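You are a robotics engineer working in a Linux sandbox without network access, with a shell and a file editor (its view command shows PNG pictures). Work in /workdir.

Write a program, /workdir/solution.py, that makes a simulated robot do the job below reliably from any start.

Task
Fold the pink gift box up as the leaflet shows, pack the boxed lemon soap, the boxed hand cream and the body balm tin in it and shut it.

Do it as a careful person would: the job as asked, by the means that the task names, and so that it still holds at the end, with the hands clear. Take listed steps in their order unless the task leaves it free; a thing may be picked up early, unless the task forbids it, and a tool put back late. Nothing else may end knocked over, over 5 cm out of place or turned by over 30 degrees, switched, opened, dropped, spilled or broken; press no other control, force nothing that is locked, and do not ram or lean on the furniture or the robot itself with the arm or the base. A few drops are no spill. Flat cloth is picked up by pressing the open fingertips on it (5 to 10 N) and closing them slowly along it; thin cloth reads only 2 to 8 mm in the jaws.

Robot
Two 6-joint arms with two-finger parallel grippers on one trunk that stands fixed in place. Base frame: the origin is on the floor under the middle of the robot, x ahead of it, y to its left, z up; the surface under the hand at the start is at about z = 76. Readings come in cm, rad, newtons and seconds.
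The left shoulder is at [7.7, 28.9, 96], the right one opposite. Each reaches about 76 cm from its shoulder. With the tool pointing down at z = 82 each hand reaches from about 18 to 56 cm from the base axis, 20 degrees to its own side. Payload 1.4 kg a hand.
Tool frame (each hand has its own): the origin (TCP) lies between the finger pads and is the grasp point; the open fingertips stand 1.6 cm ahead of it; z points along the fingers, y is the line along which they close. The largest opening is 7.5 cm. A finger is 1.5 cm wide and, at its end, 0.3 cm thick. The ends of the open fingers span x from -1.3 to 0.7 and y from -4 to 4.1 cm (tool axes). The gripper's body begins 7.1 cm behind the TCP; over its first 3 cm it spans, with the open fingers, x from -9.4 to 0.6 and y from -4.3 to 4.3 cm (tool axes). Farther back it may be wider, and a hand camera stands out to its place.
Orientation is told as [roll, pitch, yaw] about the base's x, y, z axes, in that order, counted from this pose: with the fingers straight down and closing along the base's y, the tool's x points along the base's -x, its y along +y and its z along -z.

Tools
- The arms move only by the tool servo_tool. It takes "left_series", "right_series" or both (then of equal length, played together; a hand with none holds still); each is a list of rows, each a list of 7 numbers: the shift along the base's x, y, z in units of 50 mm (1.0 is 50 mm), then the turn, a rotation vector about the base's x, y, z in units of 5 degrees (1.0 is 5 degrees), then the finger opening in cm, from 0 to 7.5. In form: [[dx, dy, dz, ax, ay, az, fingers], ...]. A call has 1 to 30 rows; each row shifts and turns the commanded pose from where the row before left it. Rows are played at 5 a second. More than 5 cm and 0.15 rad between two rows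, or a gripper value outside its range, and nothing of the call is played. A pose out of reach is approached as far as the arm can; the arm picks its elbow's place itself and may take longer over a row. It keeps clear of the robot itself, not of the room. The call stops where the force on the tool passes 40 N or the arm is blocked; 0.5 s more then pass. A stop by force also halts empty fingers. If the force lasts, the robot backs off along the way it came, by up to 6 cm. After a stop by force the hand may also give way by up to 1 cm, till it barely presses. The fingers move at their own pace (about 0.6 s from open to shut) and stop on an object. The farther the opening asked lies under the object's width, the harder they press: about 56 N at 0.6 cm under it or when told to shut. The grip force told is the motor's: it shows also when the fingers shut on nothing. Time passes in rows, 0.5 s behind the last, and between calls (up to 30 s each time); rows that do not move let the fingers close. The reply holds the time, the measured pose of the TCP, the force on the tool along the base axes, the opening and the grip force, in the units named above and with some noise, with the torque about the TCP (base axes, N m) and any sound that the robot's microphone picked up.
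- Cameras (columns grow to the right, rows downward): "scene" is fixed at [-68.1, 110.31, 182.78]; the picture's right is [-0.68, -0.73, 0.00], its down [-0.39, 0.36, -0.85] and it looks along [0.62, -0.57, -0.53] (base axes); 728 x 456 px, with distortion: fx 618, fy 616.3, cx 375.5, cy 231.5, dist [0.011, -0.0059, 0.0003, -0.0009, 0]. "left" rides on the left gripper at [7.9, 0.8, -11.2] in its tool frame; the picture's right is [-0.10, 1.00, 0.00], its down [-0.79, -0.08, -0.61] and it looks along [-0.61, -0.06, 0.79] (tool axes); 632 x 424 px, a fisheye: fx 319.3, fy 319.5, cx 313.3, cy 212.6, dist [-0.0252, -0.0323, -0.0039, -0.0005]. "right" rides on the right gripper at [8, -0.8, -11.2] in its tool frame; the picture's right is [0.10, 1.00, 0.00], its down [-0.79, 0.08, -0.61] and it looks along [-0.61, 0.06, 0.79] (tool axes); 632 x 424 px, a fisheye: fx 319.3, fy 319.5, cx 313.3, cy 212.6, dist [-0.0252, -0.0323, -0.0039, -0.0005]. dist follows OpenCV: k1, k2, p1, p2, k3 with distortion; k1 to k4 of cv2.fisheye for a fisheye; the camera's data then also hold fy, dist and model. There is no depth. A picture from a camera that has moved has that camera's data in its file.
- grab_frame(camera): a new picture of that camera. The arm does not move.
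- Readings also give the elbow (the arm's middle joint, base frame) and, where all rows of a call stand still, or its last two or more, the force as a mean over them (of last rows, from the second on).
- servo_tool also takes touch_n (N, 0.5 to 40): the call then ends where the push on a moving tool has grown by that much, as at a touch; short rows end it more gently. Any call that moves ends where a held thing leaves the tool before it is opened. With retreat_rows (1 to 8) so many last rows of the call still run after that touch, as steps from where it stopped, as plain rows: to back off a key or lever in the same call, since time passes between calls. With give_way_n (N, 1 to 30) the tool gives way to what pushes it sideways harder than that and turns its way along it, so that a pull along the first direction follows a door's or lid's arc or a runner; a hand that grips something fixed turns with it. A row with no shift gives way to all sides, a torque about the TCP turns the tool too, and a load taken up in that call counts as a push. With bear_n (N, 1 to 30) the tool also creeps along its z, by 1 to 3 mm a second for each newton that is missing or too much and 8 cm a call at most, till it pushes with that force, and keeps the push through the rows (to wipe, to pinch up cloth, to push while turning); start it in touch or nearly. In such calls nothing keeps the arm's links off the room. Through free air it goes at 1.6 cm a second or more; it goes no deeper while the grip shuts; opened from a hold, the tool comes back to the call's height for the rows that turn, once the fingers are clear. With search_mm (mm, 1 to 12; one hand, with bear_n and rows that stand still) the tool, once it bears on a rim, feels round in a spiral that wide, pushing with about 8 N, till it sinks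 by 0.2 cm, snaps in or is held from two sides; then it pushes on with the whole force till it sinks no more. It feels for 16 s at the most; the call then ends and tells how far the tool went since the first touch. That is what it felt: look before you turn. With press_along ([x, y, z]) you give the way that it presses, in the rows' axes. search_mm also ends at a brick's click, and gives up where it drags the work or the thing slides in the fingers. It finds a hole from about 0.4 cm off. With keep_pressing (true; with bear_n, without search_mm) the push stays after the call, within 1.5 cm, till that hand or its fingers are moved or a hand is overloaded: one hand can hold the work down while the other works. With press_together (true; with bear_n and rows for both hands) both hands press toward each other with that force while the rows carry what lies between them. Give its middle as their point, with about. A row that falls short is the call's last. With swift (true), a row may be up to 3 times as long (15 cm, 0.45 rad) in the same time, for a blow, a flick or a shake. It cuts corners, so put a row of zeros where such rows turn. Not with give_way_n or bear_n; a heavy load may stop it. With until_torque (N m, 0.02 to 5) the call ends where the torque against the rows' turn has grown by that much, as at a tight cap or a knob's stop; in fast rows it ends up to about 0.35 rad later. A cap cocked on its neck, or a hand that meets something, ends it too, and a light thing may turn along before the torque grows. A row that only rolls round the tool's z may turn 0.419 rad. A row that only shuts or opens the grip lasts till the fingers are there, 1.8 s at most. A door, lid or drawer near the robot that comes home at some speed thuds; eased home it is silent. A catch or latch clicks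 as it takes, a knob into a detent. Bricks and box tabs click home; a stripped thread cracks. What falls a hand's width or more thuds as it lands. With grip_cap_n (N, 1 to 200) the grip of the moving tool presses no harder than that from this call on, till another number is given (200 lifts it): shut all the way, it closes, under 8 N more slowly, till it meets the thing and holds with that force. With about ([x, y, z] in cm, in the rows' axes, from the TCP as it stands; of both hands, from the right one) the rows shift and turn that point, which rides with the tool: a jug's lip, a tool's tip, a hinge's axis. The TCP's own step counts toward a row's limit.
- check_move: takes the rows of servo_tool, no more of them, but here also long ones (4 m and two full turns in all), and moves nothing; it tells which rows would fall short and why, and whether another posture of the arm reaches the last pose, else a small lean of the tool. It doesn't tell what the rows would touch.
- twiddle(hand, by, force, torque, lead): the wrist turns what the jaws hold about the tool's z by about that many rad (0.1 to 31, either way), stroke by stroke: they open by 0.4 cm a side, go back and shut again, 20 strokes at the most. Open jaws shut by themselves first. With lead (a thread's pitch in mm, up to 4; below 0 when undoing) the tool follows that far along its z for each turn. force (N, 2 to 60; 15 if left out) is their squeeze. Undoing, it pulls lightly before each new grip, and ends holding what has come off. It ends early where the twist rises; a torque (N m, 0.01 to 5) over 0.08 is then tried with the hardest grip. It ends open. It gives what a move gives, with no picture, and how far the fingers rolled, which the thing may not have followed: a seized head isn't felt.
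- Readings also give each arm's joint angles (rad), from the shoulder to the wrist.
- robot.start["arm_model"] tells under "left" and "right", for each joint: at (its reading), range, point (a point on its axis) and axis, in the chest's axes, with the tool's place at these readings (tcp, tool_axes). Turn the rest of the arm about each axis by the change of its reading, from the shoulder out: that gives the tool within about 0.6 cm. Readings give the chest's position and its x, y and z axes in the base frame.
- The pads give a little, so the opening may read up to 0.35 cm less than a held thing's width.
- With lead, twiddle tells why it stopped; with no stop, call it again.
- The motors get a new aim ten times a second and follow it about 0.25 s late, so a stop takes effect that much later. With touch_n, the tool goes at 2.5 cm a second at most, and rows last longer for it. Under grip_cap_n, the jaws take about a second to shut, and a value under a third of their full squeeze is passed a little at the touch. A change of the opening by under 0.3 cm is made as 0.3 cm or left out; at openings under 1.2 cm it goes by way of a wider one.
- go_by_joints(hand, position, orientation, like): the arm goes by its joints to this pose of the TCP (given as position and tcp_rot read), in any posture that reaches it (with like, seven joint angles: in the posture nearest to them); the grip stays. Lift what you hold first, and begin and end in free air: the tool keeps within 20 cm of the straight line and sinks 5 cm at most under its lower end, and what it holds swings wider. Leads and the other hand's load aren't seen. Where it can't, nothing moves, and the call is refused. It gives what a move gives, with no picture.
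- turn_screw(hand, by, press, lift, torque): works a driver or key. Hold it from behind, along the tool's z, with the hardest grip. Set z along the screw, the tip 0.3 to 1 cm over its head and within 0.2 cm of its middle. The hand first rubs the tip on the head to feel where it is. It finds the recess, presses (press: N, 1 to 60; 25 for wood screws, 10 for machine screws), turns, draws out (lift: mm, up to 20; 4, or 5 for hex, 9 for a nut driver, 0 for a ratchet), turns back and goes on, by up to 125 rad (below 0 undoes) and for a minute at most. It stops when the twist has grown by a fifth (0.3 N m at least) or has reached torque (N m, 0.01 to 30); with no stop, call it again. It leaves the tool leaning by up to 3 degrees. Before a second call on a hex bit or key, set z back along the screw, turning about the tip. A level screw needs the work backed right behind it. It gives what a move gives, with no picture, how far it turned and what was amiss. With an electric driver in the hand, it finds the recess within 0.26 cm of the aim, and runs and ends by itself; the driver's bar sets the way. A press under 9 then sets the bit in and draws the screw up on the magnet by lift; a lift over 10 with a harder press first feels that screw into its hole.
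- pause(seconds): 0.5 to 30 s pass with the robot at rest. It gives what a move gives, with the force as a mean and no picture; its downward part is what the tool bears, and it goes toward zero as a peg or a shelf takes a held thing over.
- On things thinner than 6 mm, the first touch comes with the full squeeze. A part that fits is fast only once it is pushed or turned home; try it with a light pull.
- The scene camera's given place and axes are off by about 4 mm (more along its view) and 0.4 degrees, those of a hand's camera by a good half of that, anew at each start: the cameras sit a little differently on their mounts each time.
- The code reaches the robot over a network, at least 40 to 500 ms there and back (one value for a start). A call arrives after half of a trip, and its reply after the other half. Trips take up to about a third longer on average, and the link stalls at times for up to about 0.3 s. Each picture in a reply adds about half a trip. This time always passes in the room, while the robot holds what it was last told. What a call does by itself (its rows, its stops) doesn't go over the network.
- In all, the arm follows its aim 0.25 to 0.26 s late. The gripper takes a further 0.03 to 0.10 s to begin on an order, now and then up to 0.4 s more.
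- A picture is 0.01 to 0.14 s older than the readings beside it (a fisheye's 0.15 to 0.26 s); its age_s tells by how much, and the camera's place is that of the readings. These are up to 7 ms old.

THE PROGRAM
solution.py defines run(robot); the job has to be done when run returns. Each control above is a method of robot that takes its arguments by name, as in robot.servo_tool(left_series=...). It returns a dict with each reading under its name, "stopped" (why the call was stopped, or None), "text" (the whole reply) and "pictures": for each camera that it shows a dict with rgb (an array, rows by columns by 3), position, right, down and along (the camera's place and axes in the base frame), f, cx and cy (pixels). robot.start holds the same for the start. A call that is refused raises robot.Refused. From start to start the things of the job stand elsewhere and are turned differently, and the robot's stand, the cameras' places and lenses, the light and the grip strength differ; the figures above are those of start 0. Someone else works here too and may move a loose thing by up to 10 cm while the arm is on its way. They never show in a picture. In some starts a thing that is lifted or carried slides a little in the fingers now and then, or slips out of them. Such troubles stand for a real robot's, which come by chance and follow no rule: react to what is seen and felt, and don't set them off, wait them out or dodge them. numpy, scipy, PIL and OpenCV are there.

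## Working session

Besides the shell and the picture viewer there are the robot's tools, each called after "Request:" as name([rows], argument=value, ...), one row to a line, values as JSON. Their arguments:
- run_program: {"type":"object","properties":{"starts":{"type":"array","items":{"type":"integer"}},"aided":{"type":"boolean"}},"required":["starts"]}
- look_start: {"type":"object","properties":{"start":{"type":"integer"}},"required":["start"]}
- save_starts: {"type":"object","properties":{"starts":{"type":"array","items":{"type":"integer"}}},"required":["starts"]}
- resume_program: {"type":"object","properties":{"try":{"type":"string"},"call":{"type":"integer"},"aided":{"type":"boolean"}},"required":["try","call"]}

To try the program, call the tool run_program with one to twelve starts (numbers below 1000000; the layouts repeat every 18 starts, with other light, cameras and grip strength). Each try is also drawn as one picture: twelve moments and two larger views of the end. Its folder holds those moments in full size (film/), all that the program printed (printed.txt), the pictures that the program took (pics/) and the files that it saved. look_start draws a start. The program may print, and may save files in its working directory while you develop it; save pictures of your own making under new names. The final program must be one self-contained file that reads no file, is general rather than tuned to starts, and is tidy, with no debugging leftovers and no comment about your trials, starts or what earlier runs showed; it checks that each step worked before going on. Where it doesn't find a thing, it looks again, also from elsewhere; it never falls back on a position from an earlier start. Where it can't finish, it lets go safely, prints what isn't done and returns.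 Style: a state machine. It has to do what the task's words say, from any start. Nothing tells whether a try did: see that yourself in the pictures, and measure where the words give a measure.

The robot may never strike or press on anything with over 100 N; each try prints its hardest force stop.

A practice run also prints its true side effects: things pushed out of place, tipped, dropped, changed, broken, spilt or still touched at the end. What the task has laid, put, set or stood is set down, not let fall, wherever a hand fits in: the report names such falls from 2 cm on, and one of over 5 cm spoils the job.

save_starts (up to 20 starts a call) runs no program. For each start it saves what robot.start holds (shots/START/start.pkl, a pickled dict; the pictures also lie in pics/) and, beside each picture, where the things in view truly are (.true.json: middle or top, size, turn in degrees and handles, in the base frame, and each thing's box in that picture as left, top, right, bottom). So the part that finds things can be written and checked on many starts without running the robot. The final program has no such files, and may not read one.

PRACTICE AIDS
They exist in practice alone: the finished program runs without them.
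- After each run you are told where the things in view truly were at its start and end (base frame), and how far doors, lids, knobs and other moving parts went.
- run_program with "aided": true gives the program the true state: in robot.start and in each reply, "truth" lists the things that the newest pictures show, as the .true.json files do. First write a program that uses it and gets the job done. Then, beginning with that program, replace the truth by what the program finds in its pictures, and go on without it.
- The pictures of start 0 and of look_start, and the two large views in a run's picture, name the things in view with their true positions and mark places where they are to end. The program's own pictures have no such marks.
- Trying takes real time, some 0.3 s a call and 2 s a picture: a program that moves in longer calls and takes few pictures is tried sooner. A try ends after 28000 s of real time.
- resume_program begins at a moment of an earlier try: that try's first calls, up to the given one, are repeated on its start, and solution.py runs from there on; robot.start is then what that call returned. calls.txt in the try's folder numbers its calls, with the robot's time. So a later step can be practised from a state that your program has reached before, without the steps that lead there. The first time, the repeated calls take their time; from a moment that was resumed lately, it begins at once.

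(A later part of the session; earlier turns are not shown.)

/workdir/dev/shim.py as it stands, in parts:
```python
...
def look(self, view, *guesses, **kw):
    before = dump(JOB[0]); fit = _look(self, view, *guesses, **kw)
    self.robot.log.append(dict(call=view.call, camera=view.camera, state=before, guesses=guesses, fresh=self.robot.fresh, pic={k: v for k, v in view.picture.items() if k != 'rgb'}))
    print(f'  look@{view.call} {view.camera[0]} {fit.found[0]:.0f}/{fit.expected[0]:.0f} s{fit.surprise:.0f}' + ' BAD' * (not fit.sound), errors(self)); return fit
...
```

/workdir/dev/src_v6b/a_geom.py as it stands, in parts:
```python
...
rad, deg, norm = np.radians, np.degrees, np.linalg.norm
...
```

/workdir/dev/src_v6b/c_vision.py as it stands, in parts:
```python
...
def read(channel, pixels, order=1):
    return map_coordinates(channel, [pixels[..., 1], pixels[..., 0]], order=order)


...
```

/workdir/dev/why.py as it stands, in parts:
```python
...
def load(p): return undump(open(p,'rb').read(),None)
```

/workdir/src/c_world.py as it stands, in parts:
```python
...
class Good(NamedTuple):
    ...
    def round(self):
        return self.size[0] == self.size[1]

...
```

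```bash
cd /workdir/dev; export OMP_NUM_THREADS=1; cat > /tmp/t3.py <<'E'
import pickle,numpy as np,sys
np.set_printoptions(precision=1,suppress=True,linewidth=200)
def show(run,a,b,arm=1):
    T=pickle.load(open(f'/workdir/runs/{run}/takes.pkl','rb')); C=open(f'/workdir/runs/{run}/calls.txt').read().split('\n')
    print(run)
    for t in T:
        if a<=t['n']<=b: A=t['arms'][arm]; print(' ',t['n'],'%.1f'%t['t'],'F',A['force'],'w%.2f'%A['width'],'give',np.degrees(A['give']).round(1),'lag',np.degrees(A['order']-A['joints']).round(1), 'STOP' if t['stopped'] else '')
show('113_start234',604,620)
show('113_start236',70,77)
show('113_start240',32,39)
show('113_start243',228,235)
E
python3 /tmp/t3.py; grep -B6 "TEXT 234" ../runs/113_start243/log.txt | cut -c1-150;  grep -B8 "TEXT 76" ../runs/113_start236/log.txt | cut -c1-150
```

```text
113_start234
  604 1151.4 F [ 0.2 -9.5  8.9] w7.00 give [ 0.2  0.4  0.2  0.   1.2 -0.2] lag [ 2.1  1.5  0.4 -0.5  5.7  0. ] 
  605 1154.1 F [ 0.  -3.1  5.9] w7.00 give [ 0.2  0.4  0.2  0.   1.2 -0.2] lag [ 1.   1.5  0.4  0.5  5.4 -0.6] 
  606 1155.6 F [-0.4 -5.  12.2] w7.04 give [ 1.   1.5  0.4  0.5  5.4 -0.6] lag [ 1.3  2.5  1.3  0.7 10.1 -0.9] 
  607 1157.1 F [ 0.  -6.7 17.6] w7.04 give [ 1.3  2.5  1.3  0.7 10.1 -0.9] lag [ 1.3  3.6  2.3  0.5 14.2 -1.5] 
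  608 1158.8 F [-0.6 -6.3 21.9] w7.08 give [ 1.2  3.3  2.1  0.4 13.  -1.4] lag [ 1.2  4.6  2.8  0.6 17.2 -2.3] 
  609 1159.6 F [-2.5 -5.1 22. ] w7.08 give [ 0.9  3.5  2.1  0.5 13.  -1.7] lag [ 1.   4.8  2.8  0.7 17.2 -2.6] 
  610 1161.1 F [-2.7 -9.6 25.1] w7.04 give [ 0.7  3.6  2.1  0.5 13.  -2. ] lag [ 1.9  5.8  2.5 -0.3 18.5 -1.9] 
  611 1162.4 F [ -2.1 -12.8  28.2] w7.04 give [ 1.3  4.   1.8 -0.2 13.  -1.3] lag [ 2.6  6.5  3.  -3.3 17.9 -0.4] 
  612 1163.6 F [ -4.1 -11.4  30.4] w7.04 give [ 1.9  4.8  2.2 -2.4 13.  -0.3] lag [ 2.   7.3  3.4 -2.8 18.3 -0.9] 
  613 1164.7 F [ -3.6 -11.7  31.5] w7.04 give [ 1.4  5.1  2.4 -2.  13.  -0.6] lag [ 2.   7.8  3.7 -2.6 19.  -0.7] 
  614 1165.6 F [ -4.2 -10.2  32.3] w7.04 give [ 1.3  5.3  2.5 -1.8 13.  -0.5] lag [ 1.9  7.9  3.8 -2.5 19.  -0.7] 
  615 1166.4 F [ -4.3 -10.2  31.5] w7.04 give [ 1.3  5.4  2.6 -1.7 13.  -0.5] lag [ 1.8  8.   3.9 -2.3 19.  -0.8] 
  616 1167.3 F [-3.7 -9.3 31.5] w7.04 give [ 1.2  5.5  2.7 -1.6 13.  -0.6] lag [ 1.7  8.1  3.7 -2.2 19.  -0.9] 
  617 1168.7 F [-3.6 -9.8 31.6] w7.04 give [ 1.2  5.5  2.7 -1.6 13.  -0.6] lag [ 1.7  8.1  3.6 -2.  19.1 -0.9] 
  618 1171.0 F [-1.1 -8.1 17.9] w7.00 give [ 0.   1.   0.7  0.6  2.4 -0.3] lag [ 1.7  4.6  2.  -0.7 10.1 -0.1] 
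  619 1172.5 F [-0.5 -7.1 18.1] w7.00 give [ 0.   1.   0.7  0.6  2.4 -0.3] lag [ 1.7  4.6  2.1 -0.8 10.  -0.2] 
  620 1173.5 F [-0.7 -7.8 18.1] w7.00 give [ 0.   1.   0.7  0.6  2.4 -0.3] lag [ 1.7  4.5  2.1 -0.8 10.  -0.2] 
113_start236
  70 167.2 F [-0.1  1.2 22.9] w7.46 give [ 0.   6.2  2.9 -6.6 -2.4 -0.2] lag [-0.1  6.3  2.7 -6.7 -2.4 -0.2] 
  71 174.0 F [-1.5 -0.7 21.3] w6.54 give [ 0.   6.2  2.9 -6.6 -2.4 -0.2] lag [-0.1  6.4  2.6 -6.8 -2.3 -0.3] 
  72 176.3 F [ 0.5  1.3 21.3] w6.42 give [ 0.   5.9  2.9 -4.6 -2.7  0.8] lag [ 0.1  5.3  3.9 -5.7 -2.3  0.9] 
  73 178.4 F [ 1.   1.  21.1] w6.42 give [ 0.   5.9  2.9 -4.6 -2.7  0.8] lag [ 0.1  5.3  4.  -5.7 -2.3  0.9] 
  74 180.8 F [ 0.7  1.5 21.5] w6.20 give [ 0.   5.9  3.1 -2.  -4.   1.3] lag [ 0.1  5.7  3.4 -2.2 -3.8  1.5] 
  75 183.9 F [-0.1  0.1 21.5] w6.20 give [ 0.   5.9  3.1 -2.  -4.   1.3] lag [ 0.1  5.7  3.4 -2.2 -3.8  1.5] 
  76 185.8 F [ 0.9 -0.8  0.3] w5.86 give [0. 0. 0. 0. 0. 0.] lag [0. 0. 0. 0. 0. 0.] STOP
  77 187.7 F [0.7 0.1 0.6] w7.45 give [0. 0. 0. 0. 0. 0.] lag [ 0.   0.2 -0.1  0.9  0.2  0.3] 
113_start240
  32 74.2 F [-2.5 -1.3 19.9] w7.50 give [ 0.   5.9  2.7 -6.9 -0.9 -0.2] lag [ 0.2  6.1  2.2 -6.4 -0.7 -0.1] 
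  33 80.9 F [ 1.  -0.4 20.7] w6.51 give [ 0.   5.9  2.7 -6.9 -0.9 -0.2] lag [ 0.1  5.5  3.2 -7.2 -0.8 -0.2] 
  34 83.0 F [ 1.2 -0.4 20.6] w6.45 give [ 0.   5.6  2.8 -5.3 -1.3  0.8] lag [ 0.2  5.1  3.5 -6.  -0.8  0.9] 
  35 84.9 F [ 1.5  0.6 20.4] w6.43 give [ 0.   5.6  2.8 -5.3 -1.3  0.8] lag [ 0.2  5.1  3.5 -6.  -0.8  0.9] 
  36 86.6 F [ 1.   0.4 22.1] w6.38 give [ 0.   5.6  2.9 -3.2 -3.   1.3] lag [ 0.4  5.2  3.7 -4.  -2.   1.5] 
  37 89.6 F [ 1.7  1.2 22.5] w6.37 give [ 0.   5.6  2.9 -3.2 -3.   1.3] lag [ 0.3  5.2  3.7 -4.  -2.   1.5] 
  38 91.4 F [-1.1 -1.5  2.1] w6.03 give [0. 0. 0. 0. 0. 0.] lag [0. 0. 0. 0. 0. 0.] STOP
  39 93.1 F [ 0.  -0.7  2.3] w7.49 give [0. 0. 0. 0. 0. 0.] lag [ 0.1  0.4  0.   0.8 -0.3  0.2] 
113_start243
  228 482.9 F [-0.7  0.7 18.4] w0.00 give [ 0.   4.6  3.   6.   5.9 -0. ] lag [-0.2  5.5  2.9  5.8  5.3 -0.1] 
  229 484.2 F [-1.4  0.  18.9] w0.00 give [ 0.   4.6  3.   6.   5.9 -0. ] lag [-0.2  5.5  2.9  5.9  5.3 -0.1] 
  230 485.7 F [-0.8 -0.6 18.8] w0.00 give [ 0.   4.6  3.   6.   5.9 -0. ] lag [-0.2  5.4  2.9  5.8  5.3 -0.1] 
  231 487.1 F [ 0.1 -0.8 19.3] w0.00 give [ 0.   4.6  3.   6.   5.9 -0. ] lag [-0.2  5.4  2.9  5.8  5.3 -0.1] 
  232 488.3 F [ 0.2 -0.5 18.1] w0.00 give [ 0.   4.6  3.   6.   5.9 -0. ] lag [-0.2  5.4  2.9  5.8  5.3 -0.1] 
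  233 489.7 F [ 0.   0.7 19.1] w0.00 give [ 0.   4.6  3.   6.   5.9 -0. ] lag [-0.2  5.4  2.9  5.8  5.3 -0.1] 
  234 491.5 F [ 0.3 -0.1  0.1] w0.00 give [0. 0. 0. 0. 0. 0.] lag [0. 0. 0. 0. 0. 0.] STOP
  235 493.9 F [ 0.4 -0.6 -0.4] w0.00 give [0. 0. 0. 0. 0. 0.] lag [-0.1  0.1 -0.2  0.  -0.3 -0.2] 
  look@209 r 75/89 s2 e[-0.1 -0.3 -0.1] 
  look@220 r 80/99 s1 e[-0.1 -0.4  0. ] 
  = Fs86 Ffe-9 Fbe-9 Ns56 [37.2 -3.2 -5. ]
> crease_side @220 t463
  look@222 r 99/119 s3 e[-0.1 -0.5 -0.1] 
  look@226 l 42/62 s4 e[-0.1 -0.5 -0.2] 
  TEXT 234 stopped (right hand): the force on the tool passed its limit at 40 N (the r [0.0, 0.0] [4. 0.]
  look@57 r 85/88 s0 e[ 0.1  0.1 -0.8] 
  = Fs9 [33.4 -2.2 -1. ]
> drag_blank right 0.38236771755401566 [-1.5 -7.   0. ] @57 t143
  look@59 r 114/119 s0 e[ 0.1  0.1 -0.8] 
  look@65 r 110/112 s0 e[ 0.1  0.1 -1. ] 
  = Fs9 [32.9 -6.2 -2. ]
> loosen_far_side @65 t157
  look@67 r 90/96 s0 e[ 0.1  0.1 -0.9] 
  TEXT 76 stopped in row 4 (right hand): the force on the tool passed its limit at 40 [7.0, 5.86] [0. 1.]
```

```bash
cd /workdir; sed -n 1,330p src/d_robot.py
```

```text
# ---------------------------------------------------------------- the robot

OPEN, SHUT, FULL_GRIP = 7.5, 0., 200.
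PLATE_RIM = grid([PLATE[1, 0]], range(-42, 43), np.linspace(*PLATE[:, 2], 5))
TRUNK = np.array([(x, y, z, .8) for x, z in ((16.4, 80), (16.4, 82.5), (16.4, 85), (13, 85), (9, 85))
                  for y in range(-42, 43, 2)] + [(-4.5, 0, z, 3) for z in range(86, 140, 3)])
JOINT_TRAVEL = vec(35, 35, 30, 22, 20, 8)
NO_GIVE, MOST_GIVE = np.zeros(6), rad([5, 7, 6, 13, 13, 13])
PARKING = (((24, 21, 96), 0, 0, 0), ((32, 38, 97), 0, 0, 0), ((36, 46, 97), -40, 20, -10), ((22, 30, 99), 0, 0, 0))
OVERVIEWS = ((0, 2, 17, 0, 0), (0, 6, 14, -70, -15), (-6, 10, 22, 0, 0))


class Goal(NamedTuple):
    """A pose of the hand in the box's axes, the load that it is to exert there, and its opening."""
    at: np.ndarray
    R: np.ndarray
    force: np.ndarray = ZERO
    torque: np.ndarray = ZERO
    opening: float = None


class Arm:
    """One arm. Its joints are soft: the order leads the joints by the give that makes a force."""

    def __init__(self, bot, name):
        self.bot, self.name = bot, name
        start = bot.robot.start
        self.take(start)
        self.order, self.give, self.anchor = self.joints, NO_GIVE, self.joints
        self.opening, self.cap, self.least_margin = OPEN, FULL_GRIP, 0.
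        self.hold, self.grasp, self.load = None, None, np.zeros((0, 3))
        (tip, R, *_), (position, axes) = forward(name, self.joints), camera_pose(start['pictures'][name])
        self.seat = R.T @ (position - tip), R.T @ axes

    def take(self, reply):
        R = Rotation.from_euler('xyz', reply[self.name + '_tcp_rot']).as_matrix() @ DOWN
        self.joints = inverse(self.name, reply[self.name + '_position'] + R @ TIP, R)[0]
        self.width, self.force = reply[self.name + '_grip_width'], np.array(reply[self.name + '_contact_force'])

    @property
    def errors(self):
        return self.bot.belief.state[PART[self.name]]

    def frame(self, links):
        return forward(self.name, links, self.errors[SHIFT])

    def reach(self, tip, R):
        return inverse(self.name, tip - self.errors[SHIFT], R)

    def balls(self):
        return arm_balls(self.frame(self.links()), self.opening)

    def error(self, q, give, errors=None):
        """How far the links stand from the motors' readings."""
        e = self.errors if errors is None else errors
        return e[OFFSET] + e[PLAY] + e[FLEX] * (gravity_torque(self.name, q) - STIFFNESS * give)

    def links(self):
        return self.joints + self.error(self.joints, self.order - self.joints)

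    def aimed_links(self):
        return self.order - self.give + self.error(self.order - self.give, self.give)

    def order_for(self, links, give):
        order = links - self.error(links - self.error(links, give), give) + give
        return np.clip(order, LIMITS[:, 0] + .02, LIMITS[:, 1] - .02)

    def order_toward(self, tip, R, give, opening, before):
        """The order for a pose, or for the nearest one that the arm reaches and that keeps it off its own plate."""
        for _ in range(3):
            links, margin = self.reach(tip, R)
            if margin < .03:
                links, misfit = nearest(self.name, tip - self.errors[SHIFT], R, before)
                if misfit > 2.5:
                    raise Setback(f'a place is out of the {self.name} arm\'s reach')
            order = self.order_for(links, give)
            lacking = self.bot.caution - .2 - self.plate_gap(order, opening)
            if lacking <= 0:
                break
            tip = tip + (lacking + .1) * U
        return order

    def pose(self, pad=ZERO):
        """Where a spot of the hand is, and the hand's axes, in the box's axes."""
        box, (tip, R, *_) = self.bot.box, self.frame(self.links())
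        return box.local(tip + R @ pad), box.axes.T @ R

    def where(self, pad=ZERO):
        return self.pose(pad)[0]

    def solve(self, at, R, pad=ZERO, box=None):
        """Link angles and their margin for a pose in the box's axes."""
        box = box or self.bot.box
        return self.reach(box.world(at - R @ pad), box.axes @ R)

    def way(self, goals, pad=ZERO, speed=1.5, spin=.1, give=None, opening=None):
        """Rows of (order, give, opening) that take a spot of the hand straight from goal to goal."""
        box, rows, order = self.bot.box, [], self.order
        tip, R, *_ = self.frame(self.aimed_links())
        at, R, held = box.local(tip + R @ pad), box.axes.T @ R, self.give
        opening = self.opening if opening is None else opening
        for goal in goals:
            _, _, places, axes = self.frame(self.solve(goal.at, goal.R, pad, box)[0])
            load = np.cross(axes, box.world(goal.at) - places) / 100 @ box.axes @ goal.force + axes @ box.axes @ goal.torque
            wanted = load / STIFFNESS if give is None else give
            swing, wide = rotvec(goal.R @ R.T), opening if goal.opening is None else goal.opening
            count = int(max(norm(goal.at - at) / speed, norm(swing) / spin + norm(wanted - held) / .04)) + 1
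            for t in np.arange(1, count + 1) / count:
                axes, part, gape = turn(t * swing) @ R, held + t * (wanted - held), opening + t * (wide - opening)
                order = self.order_toward(box.world(at + t * (goal.at - at) - axes @ pad), box.axes @ axes, part, gape, order)
                rows.append((order, part, gape))
            at, R, held, opening = goal.at, goal.R, wanted, wide
        return rows

    def move(self, *goals, cap=None, **manner):
        self.bot.play({self: self.way(goals, **manner)}, **self.limit(cap))

    def present_give(self):
        give = self.order - self.joints
        return give / max(1, np.abs(give / MOST_GIVE).max())

    def follow(self, *goals, pad=ZERO, speed=.7, tolerance=.2, repeats=3):
        """Go from goal to goal, each time making up for what the hand fell short by."""
        for i, goal in enumerate(goals + goals[-1:] * repeats):
            if i >= len(goals) and norm(self.where(pad) - goal.at) < tolerance:
                break
            self.move(goal, pad=pad, speed=speed, give=self.present_give())

    def limit(self, cap):
        """Options that cap the fingers' force; a cap stays until it is changed."""
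        options, self.cap = {} if cap in (None, self.cap) else {'grip_cap_n': cap}, cap or self.cap
        return options

    def grip(self, opening, cap=FULL_GRIP, rows=4):
        self.bot.play({self: [(self.order, self.give, opening)] * rows}, **self.limit(cap))

    def holds_card(self):
        return .1 < self.width < .6

    def carries(self):
        """Whether the fingers are meant to be shut hard on something."""
        return len(self.load) > 0 or self.opening == SHUT and self.cap == FULL_GRIP

    def rise(self, height, opening=None):
        (at, R), other = self.pose(), self.bot.other(self)
        if self.hold and not other.hold and self.gap(self.solve(vec(*at[:2], height), R)[0], OPEN, other.balls()) < 3:
            other.park()
        self.hold = None
        if at[2] < height:
            self.move(Goal(vec(*at[:2], height), R, opening=opening), speed=2.5)

    def fade(self, q):
        self.bot.belief.fade(self.name, min(.97, np.exp(-norm(q - self.anchor) / 1.2)))
        self.anchor = q

    def gap(self, q, opening, things):
        """The least gap between the arm and these balls."""
        frame, middles, radii = self.frame(q), things[:, :3], things[:, 3]
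        tip, R, *_ = frame
        near = norm(middles - tip, axis=1) < 32
        close = (middles[near] - tip) @ R
        return min((hand_distance(close, opening) - radii[near]).min(initial=9),
                   (cdist(self.load, close) - radii[near]).min(initial=9),
                   *((segment_distance(middles, a, b) - radii).min() - radius for a, b, radius in limbs(frame)[1:]))

    def plate_gap(self, order, opening):
        """The gap that the robot reckons between its own plate and the hand, which it takes to be where it is ordered."""
        tip, R, *_ = forward(self.name, order)
        return hand_distance((PLATE_RIM[norm(PLATE_RIM - tip, axis=1) < 22] - tip) @ R, opening).min(initial=9)

    def room(self, q, opening, things):
        """The least gap between the arm and these balls, the table and its own shoulder."""
        tip, R, P, _ = self.frame(q)
        corners = hand_corners(opening) @ R.T + tip
        return min(self.gap(q, opening, things), corners[:, 2].min() - TABLE,
                   segment_distance(corners, P[0] - 12 * UP, P[1]).min() - 6,
                   segment_distance(corners, P[1], P[2]).min() - 4)

    def route(self, start, end, opening, floor):
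        """Postures from start to end between which the arm keeps clear of everything."""
        things, chance = self.bot.obstacles(self), np.random.default_rng(0)
        ends = [(q, self.room(q, opening, things)) for q in (start, end)]

        def free(a, b):
            for q in chance.permutation(np.linspace(a, b, int(np.abs(b - a) @ JOINT_TRAVEL / 2) + 2)):
                needed = min(2, *(gap - .3 + .1 * np.abs(q - at) @ JOINT_TRAVEL for at, gap in ends))
                if self.room(q, opening, things) < needed or self.frame(q)[0][2] < TABLE + floor:
                    return False
            return True

        for attempt in range(2000):
            count = 0 if attempt == 0 else 1 + attempt % 2 * (attempt > 60)
            detour = [np.clip(start + t * (end - start) + chance.normal(0, min(.1 + attempt * .003, .6), 6),
                              LIMITS[:, 0] + .15, LIMITS[:, 1] - .15) for t in np.sort(chance.random(count))]
            postures = [start, *detour, end]
            if all(free(a, b) for a, b in zip(postures, postures[1:])):
                return postures
        raise Setback(f'the {self.name} arm finds no free way')

    def renew_order(self):
        """Tell a free hand its ordered pose outright: rows only say steps, and the robot may have lost count of them."""
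        robot, (tip, R, *_) = self.bot.robot, forward(self.name, self.order)
        angles = Rotation.from_matrix(R @ DOWN.T).as_euler('xyz')
        with contextlib.suppress(robot.Refused):
            self.bot.take(robot.go_by_joints(hand=self.name, position=(tip - R @ TIP).tolist(), orientation=angles.tolist(),
                                             like=np.insert(self.order, 2, 0).tolist()))

    def fly_to(self, links, opening=None, floor=0.):
        """Go through free air to a posture, with the fingertips at least so far above the table."""
        opening, self.hold = self.opening if opening is None else opening, None
        if norm(self.force) < 6 and norm(tool_step(self.name, self.joints, self.order)[0]) > 2.2:
            self.order, self.give = self.joints, NO_GIVE
            self.renew_order()
        self.fade(links)
        postures = self.route(self.aimed_links(), links, max(opening, self.width), floor)
        rows = []
        for a, b in zip(postures, postures[1:]):
            count = int(max(np.abs(b - a) @ JOINT_TRAVEL / 4, np.abs(b - a).max() / .14)) + 1
            rows += [(self.order_for(q, NO_GIVE), NO_GIVE, opening) for q in np.linspace(a, b, count + 1)[1:]]
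        self.bot.play({self: rows + rows[-1:]})

    def fly(self, at, R, pad=ZERO, opening=None, floor=0.):
        opening, box = self.opening if opening is None else opening, self.bot.box
        order = self.order_toward(box.world(at - R @ pad), box.axes @ R, NO_GIVE, opening, self.solve(at, R, pad)[0])
        self.fly_to(order + self.error(order, NO_GIVE), opening, floor)

    def park(self):
        """Go out of the way of the box and of the other arm."""
        s, things = SIDE[self.name], self.bot.obstacles(self)
        places = [self.reach(vec(x, s * y, z), hand(s * yaw, lean_u, s * lean_v))[0]
                  for (x, y, z), yaw, lean_u, lean_v in PARKING[self.name == RIGHT:]]
        best = max(places, key=lambda q: min(self.room(q, OPEN, things), 3.5)
                   + .1 * min(norm(self.frame(q)[0][:2] - self.bot.box.place[:2]), 20))
        if np.abs(best - self.links()).max() > .15:
            self.rise(9.5 if self.hold else 2)
            self.fly_to(best)
            self.renew_order()

    def glance(self, *guesses):
        return self.bot.look(self.bot.view(self.name), *guesses)

    def flies_to_look(self, tip, R, opening):
        """Fly to a pose in the base frame if there is room for that, and tell whether there was."""
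        links, margin = self.reach(vec(*tip), R)
        if margin < .08 or self.room(links, opening, self.bot.obstacles(self)) < 1.5:
            return False
        self.fly_to(links, opening)
        return True

    def overview(self, u, v, z, yaw, lean):
        s = SIDE[self.name]
        x, y, z = self.bot.box.world(vec(u, s * v, z))
        return (np.clip(x, 27, 42), y, z), hand(s * yaw, 0, s * lean)

    def viewpoints(self, name):
        """Postures in which the hand's camera should show the angle of a panel, the best first."""
        bot, box, index, rated = self.bot, self.bot.box, crease_index(name), []
        view = View(self.name, bot.robot.start['pictures'][self.name], bot.gains[self.name], bot.other(self).balls())
        view.position, view.axes = self.camera_at(self.joints, NO_GIVE, self.errors)
        view.blank_out(*self.frame(self.joints + self.error(self.joints, NO_GIVE))[:2], SHUT)
        things, middle = bot.obstacles(self), box.middle(name)
        for angles, spot in itertools.product(grid(range(-90, 91, 45), (0, 25), (-30, 0, 30)), ((2, 0, 9), (6, 0, 13))):
            links, margin = self.reach(middle - hand(*angles) @ spot, hand(*angles))
            if margin > .15 and self.room(links, OPEN, things) > 3:
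                view.position, view.axes = self.camera_at(self.order_for(links, NO_GIVE), NO_GIVE, self.errors)
                edges = Edges(view, box)
                slopes = np.abs((edges.motion[:, index] * view.slope(edges.point, edges.normal)).sum(1))
                worth = np.minimum(slopes, 40) @ np.where(edges.lined, .6, 1) * ramp(len(slopes), 25, 80)
                rated.append((worth / (1 + np.abs(links - self.joints) @ JOINT_TRAVEL / 120), links))
        return [links for worth, links in sorted(rated, key=lambda pair: -pair[0]) if worth > 50]

    def looks_at(self, name, guesses):
        """Look at a panel from the best places until it shows, and tell whether it did."""
        for links in self.viewpoints(name)[:9:3]:
            self.fly_to(links, SHUT)
            if self.bot.look(self.bot.view(self.name), *guesses, about=name).shows(name):
                return True
        return False

    def inspect(self, name, *guesses, from_here=True):
        """Measure the angle of a panel that has just been worked on, if need be from other places."""
        bot, free = self.bot, self.bot.other(self) if self.hold else self
        if not (from_here and bot.look(bot.view(self.name), *guesses, about=name).shows(name) or free.looks_at(name, guesses)):
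            bot.doubted = name
            raise Setback(f'the {name} is not seen')

    def hover(self, at, R, pad=ZERO, opening=None):
        """Fly to where a piece of work begins, and make sure that the box is still in its place."""
        self.fly(at, R, pad, opening)
        before, fit = self.bot.box.place, self.glance()
        if fit and (norm(self.bot.box.place - before) > 2.5 or fit.expected[0] > 50 and fit.share < .35):
            raise Setback('the box is not where it was')

    def camera_at(self, q, give, errors):
        tip, R, *_ = forward(self.name, q + self.error(q, give, errors), errors[SHIFT])
        return tip + R @ (self.seat[0] + errors[SEAT][:3]), R @ turn(errors[SEAT][3:]) @ self.seat[1]


class Bot:
    """Both arms, the cameras and what is believed about the box and the things around it."""

    def __init__(self, robot):
        self.robot, self.belief, self.heard = robot, Belief(), ''
        self.left, self.right = self.arms = Arm(self, LEFT), Arm(self, RIGHT)
        self.gains = {camera: white_balance(picture) for camera, picture in robot.start['pictures'].items()}
        self.things, self.caution, self.doubted = {}, .4, None

    @property
    def box(self):
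        return self.belief.box

    def arm(self, name):
        return self.left if name == LEFT else self.right

    def other(self, arm):
        return self.arm(OTHER[arm.name])

    def fixtures(self):
        return np.vstack([TRUNK, *self.things.values()])

    def obstacles(self, arm):
        card = self.box.surface(rims=True)
        return np.vstack([balls(card[card[:, 2] > TABLE + .6], .15), self.fixtures(), self.other(arm).balls()])

    def play(self, ways, **options):
        """Play each arm's rows, those of two arms stretched to the same length."""
        length, rows = max(map(len, ways.values())), {arm: [(arm.order, arm.give, arm.opening)] for arm in ways}
        for i in range(1, length + 1):
```

```bash
cd /workdir/dev; export OMP_NUM_THREADS=1; cat > /tmp/t4.py <<'E'
import glob,re,pickle,numpy as np,sys
for f in sorted(glob.glob('/workdir/runs/*/log.txt')):
    n,s=map(int,re.findall(r'(\d+)_start(\d+)',f)[0])
    if n<106: continue
    L=open(f).read().split('\n')
    try: T=pickle.load(open(f[:-7]+'takes.pkl','rb'))
    except Exception: continue
    out=[]
    for i,l in enumerate(L):
        if l.startswith('> loosen_far_side'):
            c=int(re.findall(r'@(\d+)',l)[0]); nxt=[x for x in L[i:] if x.startswith(('  = ','## '))][0]
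            W=[]
            for t in T:
                if c+3<t['n']<c+16:
                    w=t['arms'][1]['width']
                    if w<7.3: W.append('%.1f'%w+'!'*bool(t['stopped']))
                    elif W: break
            out.append('['+' '.join(W[:1]+W[2::2]+W[-1:]*('!' in W[-1]))+'] '+''.join(re.findall(r'Fs\d+',nxt)))
    if out: print(n,s,' | '.join(out))
E
python3 /tmp/t4.py; sed -n 330,420p ../src/d_robot.py
```

```text
106 85 [6.6 6.5 6.4 0.0] Fs7 | [6.6 6.5 4.8] Fs10
106 86 [6.8 6.7 6.6 6.4] Fs10 | [6.5 6.3 6.1 6.0] Fs16
106 88 [6.7 6.6 6.5 6.5] Fs10 | [6.8 6.7 4.8] Fs11
107 100 [6.5 6.5 6.4 0.0] Fs6 | [6.4 6.2 5.2] Fs10
107 105 [6.7 6.6 6.5 0.0] Fs7 | [6.4 6.3 6.2 0.0] Fs11
107 107 [7.0 6.9 6.8 0.0] Fs7 | [6.8 6.7 4.7] Fs8
107 90 [6.5 6.4 6.3 6.1] Fs9 | [6.6 6.5 6.3 0.0] Fs14
111 216 [6.8 6.7 6.6 0.0] Fs7 | [6.7 6.6 4.8] Fs10
111 217 [6.8 6.7 6.7 6.5] Fs10 | [6.7 6.5 6.4 6.2] Fs17
111 220 [7.0 7.0 6.9 6.8] Fs10 | [6.9 6.7 6.6 6.4] Fs16
111 226 [6.5 6.5 6.4 0.0] Fs7 | [6.6 6.5 6.2 4.8] Fs12
111 228 [6.8 6.7 6.6 0.1] Fs8 | [6.5 6.4 6.2 4.8] Fs13
111 229 [6.5 6.4 6.3 5.8] Fs8 | [6.7 6.5 6.5 4.7] Fs14
111 230 [6.7 6.6 6.5 6.3] Fs10 | [6.3 6.2 6.0 4.7] Fs13
111 231 [6.8 6.7 6.6 6.4] Fs10 | [6.7 6.5 6.3 6.1] Fs17
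111 232 [6.9 6.8 6.8 0.0] Fs7 | [6.7 6.6 4.8] Fs8
111 233 [6.7 6.6 6.6 6.4] Fs9 | [6.7 6.6 6.4 4.8] Fs13
113 234 [6.6 6.6 6.5 6.4] Fs9 | [6.8 6.6 6.5 6.3] Fs16
113 236 [6.7 6.6 6.4] Fs9 | [6.5 6.4 6.2 5.9!] Fs14
113 237 [6.8 6.7 6.6 2.1] Fs8 | [6.5 6.3 5.6 4.8] Fs11
113 239 [6.6 6.5 6.5 0.0] Fs7 | [6.4 6.3 6.2 4.7] Fs10
113 240 [6.5 6.4 6.4 6.0!] Fs6 | [6.7 6.6 0.8] Fs8
113 241 [7.0 6.9 6.9] Fs8 | [6.8 6.6 6.4 4.8] Fs13
113 242 [6.7 6.6 6.5 6.5] Fs10 | [6.5 6.3 6.3 6.1] Fs16
113 243 [7.0 6.9 0.1] Fs4 | [6.8 6.7 0.0] Fs4
113 245 [6.7 6.6 6.5 6.4] Fs9 | [6.6 6.4 6.2 4.8] Fs14
113 250 [6.8 6.7 6.6 0.0] Fs7 | [6.6 6.4 5.5 4.8] Fs10
        for i in range(1, length + 1):
            targets = {arm: way[-(-i * len(way) // length) - 1] for arm, way in ways.items()}
            steps = [tool_step(arm.name, rows[arm][-1][0], target[0]) for arm, target in targets.items()]
            count = int(max(max(norm(shift) / 4.5, norm(swing) / .135) for shift, swing in steps)) + 1
            for arm, (order, give, opening) in targets.items():
                rows[arm] += [(q, give, opening) for q in np.linspace(rows[arm][-1][0], order, count + 1)[1:]]
        for i in range(0, max(map(len, rows.values())) - 1, 30):
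            series = {arm.name + '_series': servo_rows(arm.name, own[i:i + 31]) for arm, own in rows.items()}
            reply = self.robot.servo_tool(**series, **options)
            loss = re.search(r'row (\d+) \((\w+) hand\): the held thing left', reply['stopped'] or '')
            done = i + (int(loss[1]) if loss else 30)
            for arm, own in rows.items():
                arm.order, arm.give, arm.opening = own[:done + 1][-1]
            if loss and not self.arm(loss[2]).carries():
                rest = {arm: rows.get(arm, [])[done:] or [(arm.order, arm.give, arm.opening)] for arm in self.arms}
                self.take(reply)
                return self.play(rest)
            if self.take(reply):
                raise Setback(reply['stopped'] or 'an arm fell short of its place')

    def take(self, reply):
        """Take in a reply, and tell whether the robot has dropped an arm's order."""
        for arm in self.arms:
            arm.take(reply)
        self.heard += ' '.join(line for line in reply['text'].splitlines() if line.startswith('heard'))
        self.caution += .4 * ("would meet the robot's body" in reply['text'] and self.caution < 1.5)
        short = [arm for arm in self.arms if reply['stopped'] or f'{arm.name} hand out of reach' in reply['text']]
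        for arm in short:
            arm.order, arm.give = arm.joints, NO_GIVE
        return bool(short)

    def wait(self, seconds):
        self.take(self.robot.pause(seconds=seconds))

    def view(self, camera, picture=None):
        picture = picture or self.robot.grab_frame(camera=camera)['pictures'][camera]
        hiding = np.vstack([arm.balls() for arm in self.arms if arm.name != camera])
        if camera == SCENE:
            return View(camera, picture, self.gains[camera], hiding)
        arm, (position, axes) = self.arm(camera), camera_pose(picture)
        R = axes @ arm.seat[1].T
        q = inverse(camera, position - R @ arm.seat[0], R)[0]
        arm.fade(q)
        view = View(camera, picture, self.gains[camera], hiding, functools.partial(arm.camera_at, q, arm.order - q))
        view.place(self.belief.state)
        view.blank_out(*arm.frame(q + arm.error(q, arm.order - q))[:2], arm.width)
        return view

    def look(self, view, *guesses, about=None):
        """Update the belief from a view, trying it also with each guess at crease angles; about one panel, only if that shows."""
        priors = [copy.deepcopy(self.belief) for _ in range(1 + len(guesses))]
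        for prior, guess in zip(priors[1:], guesses):
            for name, angle in guess.items():
                prior.expect(name, angle, 8)
        fit = max((Fit(view, prior) for prior in priors), key=lambda f: f.score)
        if fit.share < .75:
            view.place(self.belief.state)
            pose = self.seek([view], self.belief.state[POSE], (12, 12, rad(24)))
            for prior in priors:
                prior.reset(POSE, pose, (2, 2, .1))
            moved = max((Fit(view, prior) for prior in priors), key=lambda f: f.score)
            fit = moved if moved.score > fit.score + 25 else fit
        if fit.shows(about) if about else fit.sound:
            self.belief = fit.belief
        view.place(self.belief.state)
        return fit

    def can(self, routine, pose, slack):
        """Whether the arms would have room for a routine with the box at some pose."""
        try:
            routine(Rehearsal(self, pose, slack))
        except Setback:
            return False
        return True

    def seek(self, views, around, spans):
        points = self.box.local(self.box.surface())
        return search(views, points, np.ones(len(points)), around, spans)[0]


class StandIn(Arm):
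    """An arm in a rehearsal: it goes straight from goal to goal."""

    def __init__(self, bot, arm):
        self.__dict__.update(arm.__dict__, bot=bot, least_margin=.06 + .06 * bot.slack, hold=None)

    def way(self, goals, pad=ZERO, opening=None, **_):
        return super().way(goals, pad, speed=99, spin=9, opening=opening)

    def order_toward(self, tip, R, give, opening, before):
        links, margin = self.reach(tip, R)
```

```bash
cd /workdir; sed -n 135,235p src/e_fold.py
```

```text
def hold_for_side(bot, su):
    if su == FAR:
        off_plate = np.clip(bot.box.state[2] - rad(8), 0, rad(14))
        hold_down(bot.left, -3, 5, 18, rz(-off_plate) @ hand(-90, 0, -35))
    else:
        hold_down(bot.right, 3, -5, 18)


def room_to_lean(bot):
    """From 0 to 1, as the box stands farther from the robot's own plate."""
    return ramp(bot.box.place[0], 35.5, 39)


def lift_side(bot, su):
    """Catch the raised edge of a side with one finger and swing it past upright."""
    arm, out = side_arm(bot, su), su * U
    s = SIDE[arm.name]
    R = hand(-90 * s, -10 if su == FAR else 3 + 7 * room_to_lean(bot), -30 * s)
    pad, crease = finger_toward(R, out, OPEN) + .3 * U, vec(SIDE_CREASE * su, 4 * s, 0)

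    def beside(distance, height, force=ZERO):
        return Goal(crease + distance * out + height * UP, R, force)

    hold_for_side(bot, su)
    arm.hover(beside(6, 7).at, R, pad, OPEN)
    arm.follow(beside(6, .8), pad=pad, speed=2, repeats=1)
    arm.move(beside(6, .1, -2 * UP), beside(SIDE_HEIGHT, .1, -5 * out - UP), pad=pad, speed=.5)
    lead = 0.
    for distance, height, lift in ((4.9, 1, 2.6), (4.5, 1.8, 2.4), (3.8, 2.6, 2), (2.9, 3.2, 1.3)):
        arm.move(beside(distance, height + lead, lift * UP - 4.5 * out), pad=pad, speed=.5)
        lead += .6 * (height - arm.where(pad)[2])
    arm.follow(beside(1, 3.5), beside(0, 3.5), beside(-.8, 3.5), pad=pad)
    arm.move(beside(2, 3.5), beside(5, 5), beside(5, 9), pad=pad)
    bot.belief.expect(side_name(su), 48, 8)
    bot.belief.loosen(.3, 1, 0)
    arm.inspect(side_name(su), {side_name(su): 10}, {side_name(su): 25})


def crease_side(bot, su, extra=0.):
    """Press a side far inward for a while, so that it springs back to upright."""
    arm, out, name = side_arm(bot, su), su * U, side_name(su)
    s = SIDE[arm.name]
    R = hand(20, 0, 10) if su == FAR else hand(-90, 15 * room_to_lean(bot), -20)
    above = hand(20, 14, 10) if su == FAR else R
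    crease = vec(SIDE_CREASE * su, 3 * s, HALF_CARD)

    def behind(angle, distance=3.9):
        way = polar(out, UP, angle + 90)
        standoff = HALF_CARD + np.abs(way @ R)[:2] @ (.6, .27)
        return crease + distance * polar(out, UP, angle) - standoff * way

    hold_for_side(bot, su)
    start = min(bot.box[name], 75)
    outside = vec(*behind(start - 10, 4.2)[:2], 0) + out
    arm.hover(outside + 8 * UP, above, opening=SHUT)
    arm.move(Goal(outside + 3 * UP, R))
    arm.follow(*(Goal(behind(a), R) for a in np.linspace(start, 132, 4)), tolerance=1, repeats=3)
    arm.move(Goal(behind(143), R, vec(-5.5 * su, -2 * s, -(10 if su == FAR else 15) - extra)), speed=.5)
    bot.wait(6)
    arm.move(*(Goal(behind(a, r), R) for a, r in ((138, 3.9), (122, 4.2), (106, 4.8), (92, 6.5))), Goal(behind(85, 10), above))
    bot.belief.expect(name, 85, 6)
    bot.belief.loosen(.3, 1, 0)
    arm.inspect(name, {name: 60}, *({ear_name(su, FRONT): a, ear_name(su, BACK): a} for a in (-12, -36)))


def ear_arm(bot, sv):
    return bot.left if sv == FRONT else bot.right


def turn_ear(bot, su, sv, most, rest=88):
    """Pinch an ear, swing it round to some angle, let the crease settle there and bring it back."""
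    arm, name = ear_arm(bot, sv), ear_name(su, sv)
    if bot.box['front wall'] > 45:
        hold_down(bot.left, 0, 3, 15, hand(0, 0, -20))
    else:
        hold_down(bot.other(arm), 0, -11 if sv == FRONT else 12, 16)

    def grasp(angle, distance=4.4):
        crease = vec(SIDE_CREASE * su, EAR_CREASE * sv, 0) + 3.4 * polar(su * U, UP, bot.box[side_name(su)])
        return Goal(crease + distance * polar(sv * V, -su * U, angle), hand((angle - 90) * su * sv))

    flat, outward = bot.box[name] < 35, min(0, bot.box[name] + 8)
    start = (0 if su == FAR else 32) if flat else bot.box[name]
    around = grasp(outward, 4 + .027 * outward).at + .5 * su * U if flat else grasp(start).at
    arm.hover(around + 6 * UP, grasp(start).R, opening=OPEN if flat else 4.)
    if flat:
        arm.follow(Goal(around, grasp(start).R), speed=2, tolerance=.4, repeats=2)
        arm.move(grasp(start), speed=.8, opening=SHUT)
    else:
        start = bot.box[name]
        arm.follow(grasp(start), speed=2, repeats=1)
    pinch(arm, name)
    arm.move(*map(grasp, np.linspace(start, most, 12)[1:]))
    bot.wait(4)
    arm.move(*map(grasp, np.linspace(most, rest, 7)[1:]))
    arm.grip(3.)
    arm.move(Goal(grasp(rest).at + 6 * UP, grasp(rest).R), speed=2.5)
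    bot.belief.expect(name, 86, 6)
    bot.belief.loosen(.3, 1, 2)
    arm.inspect(name, {name: 55}, from_here=False)
```

```bash
cd /workdir; for f in runs/1{06,11,13}_*/log.txt; do echo -n "${f:5:12} "; awk '/^## BACK_WALL/{f=1} /^## LID/{f=0} f&&/^(  =|##)/{for(i=1;i<=NF;i++) if($i ~ /^Ns/) printf "%s%s ", ($1=="##"? substr($2,1,1) ":" : ""), substr($i,3)}' $f; echo; done; grep -n "STIFFNESS =" src/*.py; grep -n -A8 "^def hand(" src/a_geom.py
```

```text
106_start85/ B:89 90 90 90 W:90 90 89 89 F:89 89 90 P:90 90 90 90 
106_start86/ B:89 89 90 W:90 90 89 89 F:89 90 90 P:90 90 90 90 
106_start88/ B:89 90 90 90 W:90 90 89 91 F:91 91 91 P:91 91 91 R:91 P:91 91? 91 
111_start216 B:89 90 90 92 W:92 92 89 90 F:90 91 91 P:92 92? 92? 92 92? 92? 92 92? 92 
111_start217 B:89 89 89 89 89 90 W:90 90 89 90 F:90 90 90 P:90 90 90 90 
111_start220 B:89 90 90 91 W:91 91 89 90 F:90 90 90 P:90 90 90 90 
111_start226 B:89 90 90 W:90 90 89 90 F:90 90 90 P:90 90? 90 90 R:90? P:90 90 
111_start228 B:89 89 89 90 W:90 90 89 90 F:90 90 90 P:90 90 90 90 
111_start229 B:89 90 90 90 W:90 90 89 90 F:90 90 90 P:90 90 90 90 
111_start230 B:89 90 91 W:91 91 89 89 89 F:89 90 90 P:90 90 90 90 
111_start231 B:89 89 89 89 W:89 89 89 89 F:89 90 90 P:90 90 90 90 
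111_start232 B:89 89 89 90 W:90 90 89 89 91 F:91 91 90 P:90 90 90 R:90 P:90 R:90 P:90 R:90 P:90 R:90 P:90 R:90 P:90 R:90 P:90 R:90 P:90 R:90 P:90 R:90 P:90 R:90 P:90 R:90 P:90 R:90 P:90 
111_start233 B:89 90 90 90 W:90 90 89 89 F:89 90 90 P:90 90 90 90 
113_start234 B:89 90 90 92 W:92 92 89 91 F:91 91 91 P:92 92? 92? 92 92? 92? 92 92? 92 
113_start236 B:89 89 90 90 W:90 90 89 89 F:89 90 90 P:90 90 90 90 
113_start237 B:89 90 90 91 W:91 91 89 90 F:90 90 90 P:90 90 90 90 
113_start239 B:89 90 90 90 W:90 90 R:89 W:89 90 91 F:91 91 90 P:90 90 90 90 
113_start240 B:89 90 90 90 W:90 90 89 90 F:90 90 90 P:90 90 90 90 
113_start241 B:89 89 90 90 W:90 90 89 89 90 F:90 90 90 P:90 90 90 90 
113_start242 B:89 90 90 90 W:90 90 89 90 F:90 90 90 P:90 90 90 90 
113_start243 B:89 89 90 89 W:89 89 89 90 F:90 90 89 P:89 89 89 89 
113_start245 B:89 90 90 90 W:90 90 89 90 F:90 90 90 P:90 90 90 90 
113_start250 B:89 89 89 90 W:90 90 89 90 F:90 90 90 P:90 90 90 90? 90 
src/a_geom.py:97:STIFFNESS = vec(80, 80, 80, 10, 10, 10)
104:def hand(yaw=0, lean_u=0, lean_v=0):
105-    """Tool axes: fingers down, turned by yaw, then tipped toward +v and +u (degrees)."""
106-    return ry(-rad(lean_u)) @ rx(rad(lean_v)) @ rz(rad(yaw)) @ DOWN
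107-
108-
109-def forward(h, q, shift=ZERO):
110-    """Fingertips, tool axes, and each joint's place and axis, for joint angles q."""
111-    s = SIDE[h]
112-    base, Ra = vec(*SHOULDER[h], 96) + shift, rz(-s * q[0])
```

```bash
cd /workdir/dev; export OMP_NUM_THREADS=1; sed -n 598,612p ../runs/113_start234/calls.txt | cut -c1-110; cat > /tmp/t5.py <<'E'
import glob,re,pickle,numpy as np,sys
for f in sorted(glob.glob('/workdir/runs/*/log.txt')):
    n,s=map(int,re.findall(r'(\d+)_start(\d+)',f)[0])
    if n<106: continue
    L=open(f).read().split('\n')
    try: T=pickle.load(open(f[:-7]+'takes.pkl','rb'))
    except Exception: continue
    for i,l in enumerate(L):
        if l.startswith('> shut_lid'):
            c=[int(re.findall(r'@(\d+)',x)[0]) for x in L[i:i+4] if x.startswith('  look@') and x.split()[1]=='r']
            if c: print(n,s,' '.join('%2.0f'%np.linalg.norm(t['arms'][1]['force']) for t in T if c[0]<t['n']<c[0]+26))
E
python3 /tmp/t5.py; sed -n '/^class Belief/,/^class /p' ../src/*.py | head -70
```

```text
598 1140.2 s grab_frame
599 1144.5 s servo_tool
600 1146.6 s servo_tool
601 1147.8 s servo_tool
602 1148.7 s servo_tool
603 1150.1 s servo_tool
604 1151.4 s servo_tool
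605 1154.1 s servo_tool
606 1155.6 s servo_tool
607 1157.1 s servo_tool
608 1158.8 s servo_tool
609 1159.6 s servo_tool
610 1161.1 s servo_tool
611 1162.4 s servo_tool
612 1163.6 s servo_tool
106 85  2  2  4  2  1  2  2  5  4  4  5  5  7  7  8 10  9 10  3  3  2  4  3  2  3
106 86  2  2  3  4  3  1  1  2  1  0  2  3  5  5  6  6  7  7  6  4  4  3  4  3  2
106 88  2  4  4  3  3  2  1  2  1  1  2  2  4  5  5  5  4  2  2  2  2  2  2  2  2
107 100  1  3  5  4  3  3  1  3  2  2  1  2  3  4  8 10 13 13  8  6  6  6  6  6  6
107 100  2  2  3  2  2  2  2  2  1  2  2  3  3  4  4  5  4  4  4  4  5  3  3  4  1
107 105  1  3 14  5  2  3  2  2  1  1  2  2  4  4  6  7  4  3  3  4  3  3  2  1  1
107 107  2  3  4  5  2  3  2  5  3  4  7  5  8  7  7  8 10  8  4  1  1  1  1  1  2
110 90  2  4  5  4  2  2  1  3  1  2  2  2  4  4  5  5  6  4  3  2  3  3  2  1  1
111 216  2  4  3  3  3  2  2  2  1  2  3  4  6  4  5  6  5  3  3  3  2  3  3  3  2
111 217  3  3  4  3  2  1  1  2  2  2  2  3  3  3  5  6  5  5  3  2  3  2  3  2  2
111 220  2  4  4  3  2  1  2  2  1  3  3  3  5  6  5  5  4  4  3  3  2  3  1  4  2
111 226  2  3  4  4  2  2  1  2  2  1  2  4  4  4  9  6  5  5  4  3  3  2  2  3  2
111 228  2  3  3  3  3  2  1  2  1  2  2  2  5  4  3  3  3  4  3  2  3  2  3  2  1
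111 229  3  3  3  4  2  2  2  2  1  1  2  3  4  4  4  4  4  3  3  3  3  3  1  1  1
111 230  2  3  4  3  2  3  2  2  2  2  3  3  5  5  7  8  4  3  2  3  2  2  2  2  1
111 231  2  3  5  3  2  2  2  1  2  1  2  3  4  5  5  6  7  6  6  3  3  2  3  3  2
111 233  2  3  5  3  3  2  1  2  1  0  2  2  3  3  4  3  5  4  2  3  2  2  2  1  1
113 234  2  3  7  9  8 13  7 13 19 23 23 27 31 33 34 34 33 33 33 20 19 20 21 19 20
113 234  1  2  5  6  8 12  6 14 21 24 25 31 32 34  2  2  2  1  1  2  2  1  3  2  2
113 234  2  1  5  6  6 10  7 13 18 21 24 27 32  1  2  2  0  1  2  1  1  1  2  2  1
113 236  2  4  3  4  2  1  2  1  1  1  4  4  3  5  5  4  4  2  3  2  3  4  2  1  1
113 237  2  4  5  3  3  3  2  1  2  2  2  3  4  4  4  3  4  3  3  2  1  2  2  1  0
113 239  2  2  3  3  2  2  2  2  1  2  2  4  4  5  6  6  4  3  3  3  3  3  4  1  2
113 240  1  3  4  3  2  2  2  2  1  2  2  2  4  4  5  4  4  2  3  2  1  2  1  1  1
113 241  2  2  4  4  2  4  2  2  2  2  1  2  3  3  5  4  5  4  3  3  2  3  2  2  1
113 242  2  3  4  3  2  2  1  2  1  1  1  3  4  6  4  6  6  2  2  2  3  3  2  1  2
113 243  2  3  4  3  2  3  1  3  1  1  1  3  3  4  5  4  5  3  3  3  3  3  1  1  2
113 245  3  3  3  4  3  2  2  2  2  2  2  4  3  4  5  6  4  2  2  3  3  2  3  2  1
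113 250  3  4  3  5  3  3  2  2  1  1  1  3  3  5  7  6  7  4  2  3  2  2  2  2  3
class Belief:
    """One Gaussian over the box's state and the errors of both arms."""

    def __init__(self):
        self.state = np.r_[np.zeros(BOX_SIZE), ARM_MEAN, ARM_MEAN]
        root = np.diag(np.r_[3, 3, .1, np.full(BOX_SIZE - 3, .002), ARM_SPREAD, ARM_SPREAD])
        for part in PART.values():  # the wrist's offsets turn the hand but hardly move its fingertips
            root[part[0]] += .38 * root[part[4]]
            root[part[SHIFT][0]] += 24 * root[part[3]]
        self.cov = root @ root.T

    @property
    def box(self):
        return Box(self.state)

    def spread(self, name):
        return deg(np.sqrt(self.cov[crease_index(name), crease_index(name)]))

    def reset(self, index, value, spread):
        self.state[index] = value
        self.cov[index], self.cov[:, index] = 0, 0
        self.cov[index, index] = np.square(spread)

    def measure(self, index, value, cov):
        gain = self.cov[:, index] @ np.linalg.inv(self.cov[np.ix_(index, index)] + cov)
        self.state, self.cov = self.state + gain @ (value - self.state[index]), self.cov - gain @ self.cov[index]

    def expect(self, name, angle=None, spread=2.):
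        """Say at what angle a crease should now stand, and how sure that is (degrees)."""
        self.reset(crease_index(name), rad(self.box[name] if angle is None else angle), rad(spread))

    def loosen(self, shift=.6, degrees=2., creases=1.):
        """The box has been handled and may have given way by so much."""
        bent = np.abs(self.state[3:BOX_SIZE]) > rad(2)
        index = np.arange(BOX_SIZE)
        self.cov[index, index] += np.r_[shift, shift, rad(degrees), rad(creases) * (bent + .1)] ** 2

    def fade(self, h, kept):
        """An arm has moved, so less is known of its play."""
        index = PART[h][PLAY]
        self.state[index] *= kept
        self.cov[index] *= kept
        self.cov[:, index] *= kept
        self.cov[index, index] += (1 - kept ** 2) * ARM_SPREAD[PLAY] ** 2


# ---------------------------------------------------------------- pictures

def camera_pose(picture):
    a, _, b = np.linalg.svd(np.array([picture['right'], picture['down'], picture['along']]).T)
    return np.array(picture['position'], float), a @ b


def white_balance(picture):
    """Channel gains that make the light, colourless surfaces of a picture grey."""
    rgb = cv2.blur(picture['rgb'], (5, 5)).reshape(-1, 3) + 1.
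    grey = rgb[(np.ptp(rgb, axis=1) < .2 * rgb.max(1)) & (rgb.min(1) > 70) & (rgb.max(1) < 245)]
    return 1 / np.median(grey / grey.mean(1, keepdims=True), axis=0) if len(grey) > 500 else np.ones(3)


def ramp(value, low, high):
    return np.clip((value - low) / (high - low), 0, 1)


class View:
```

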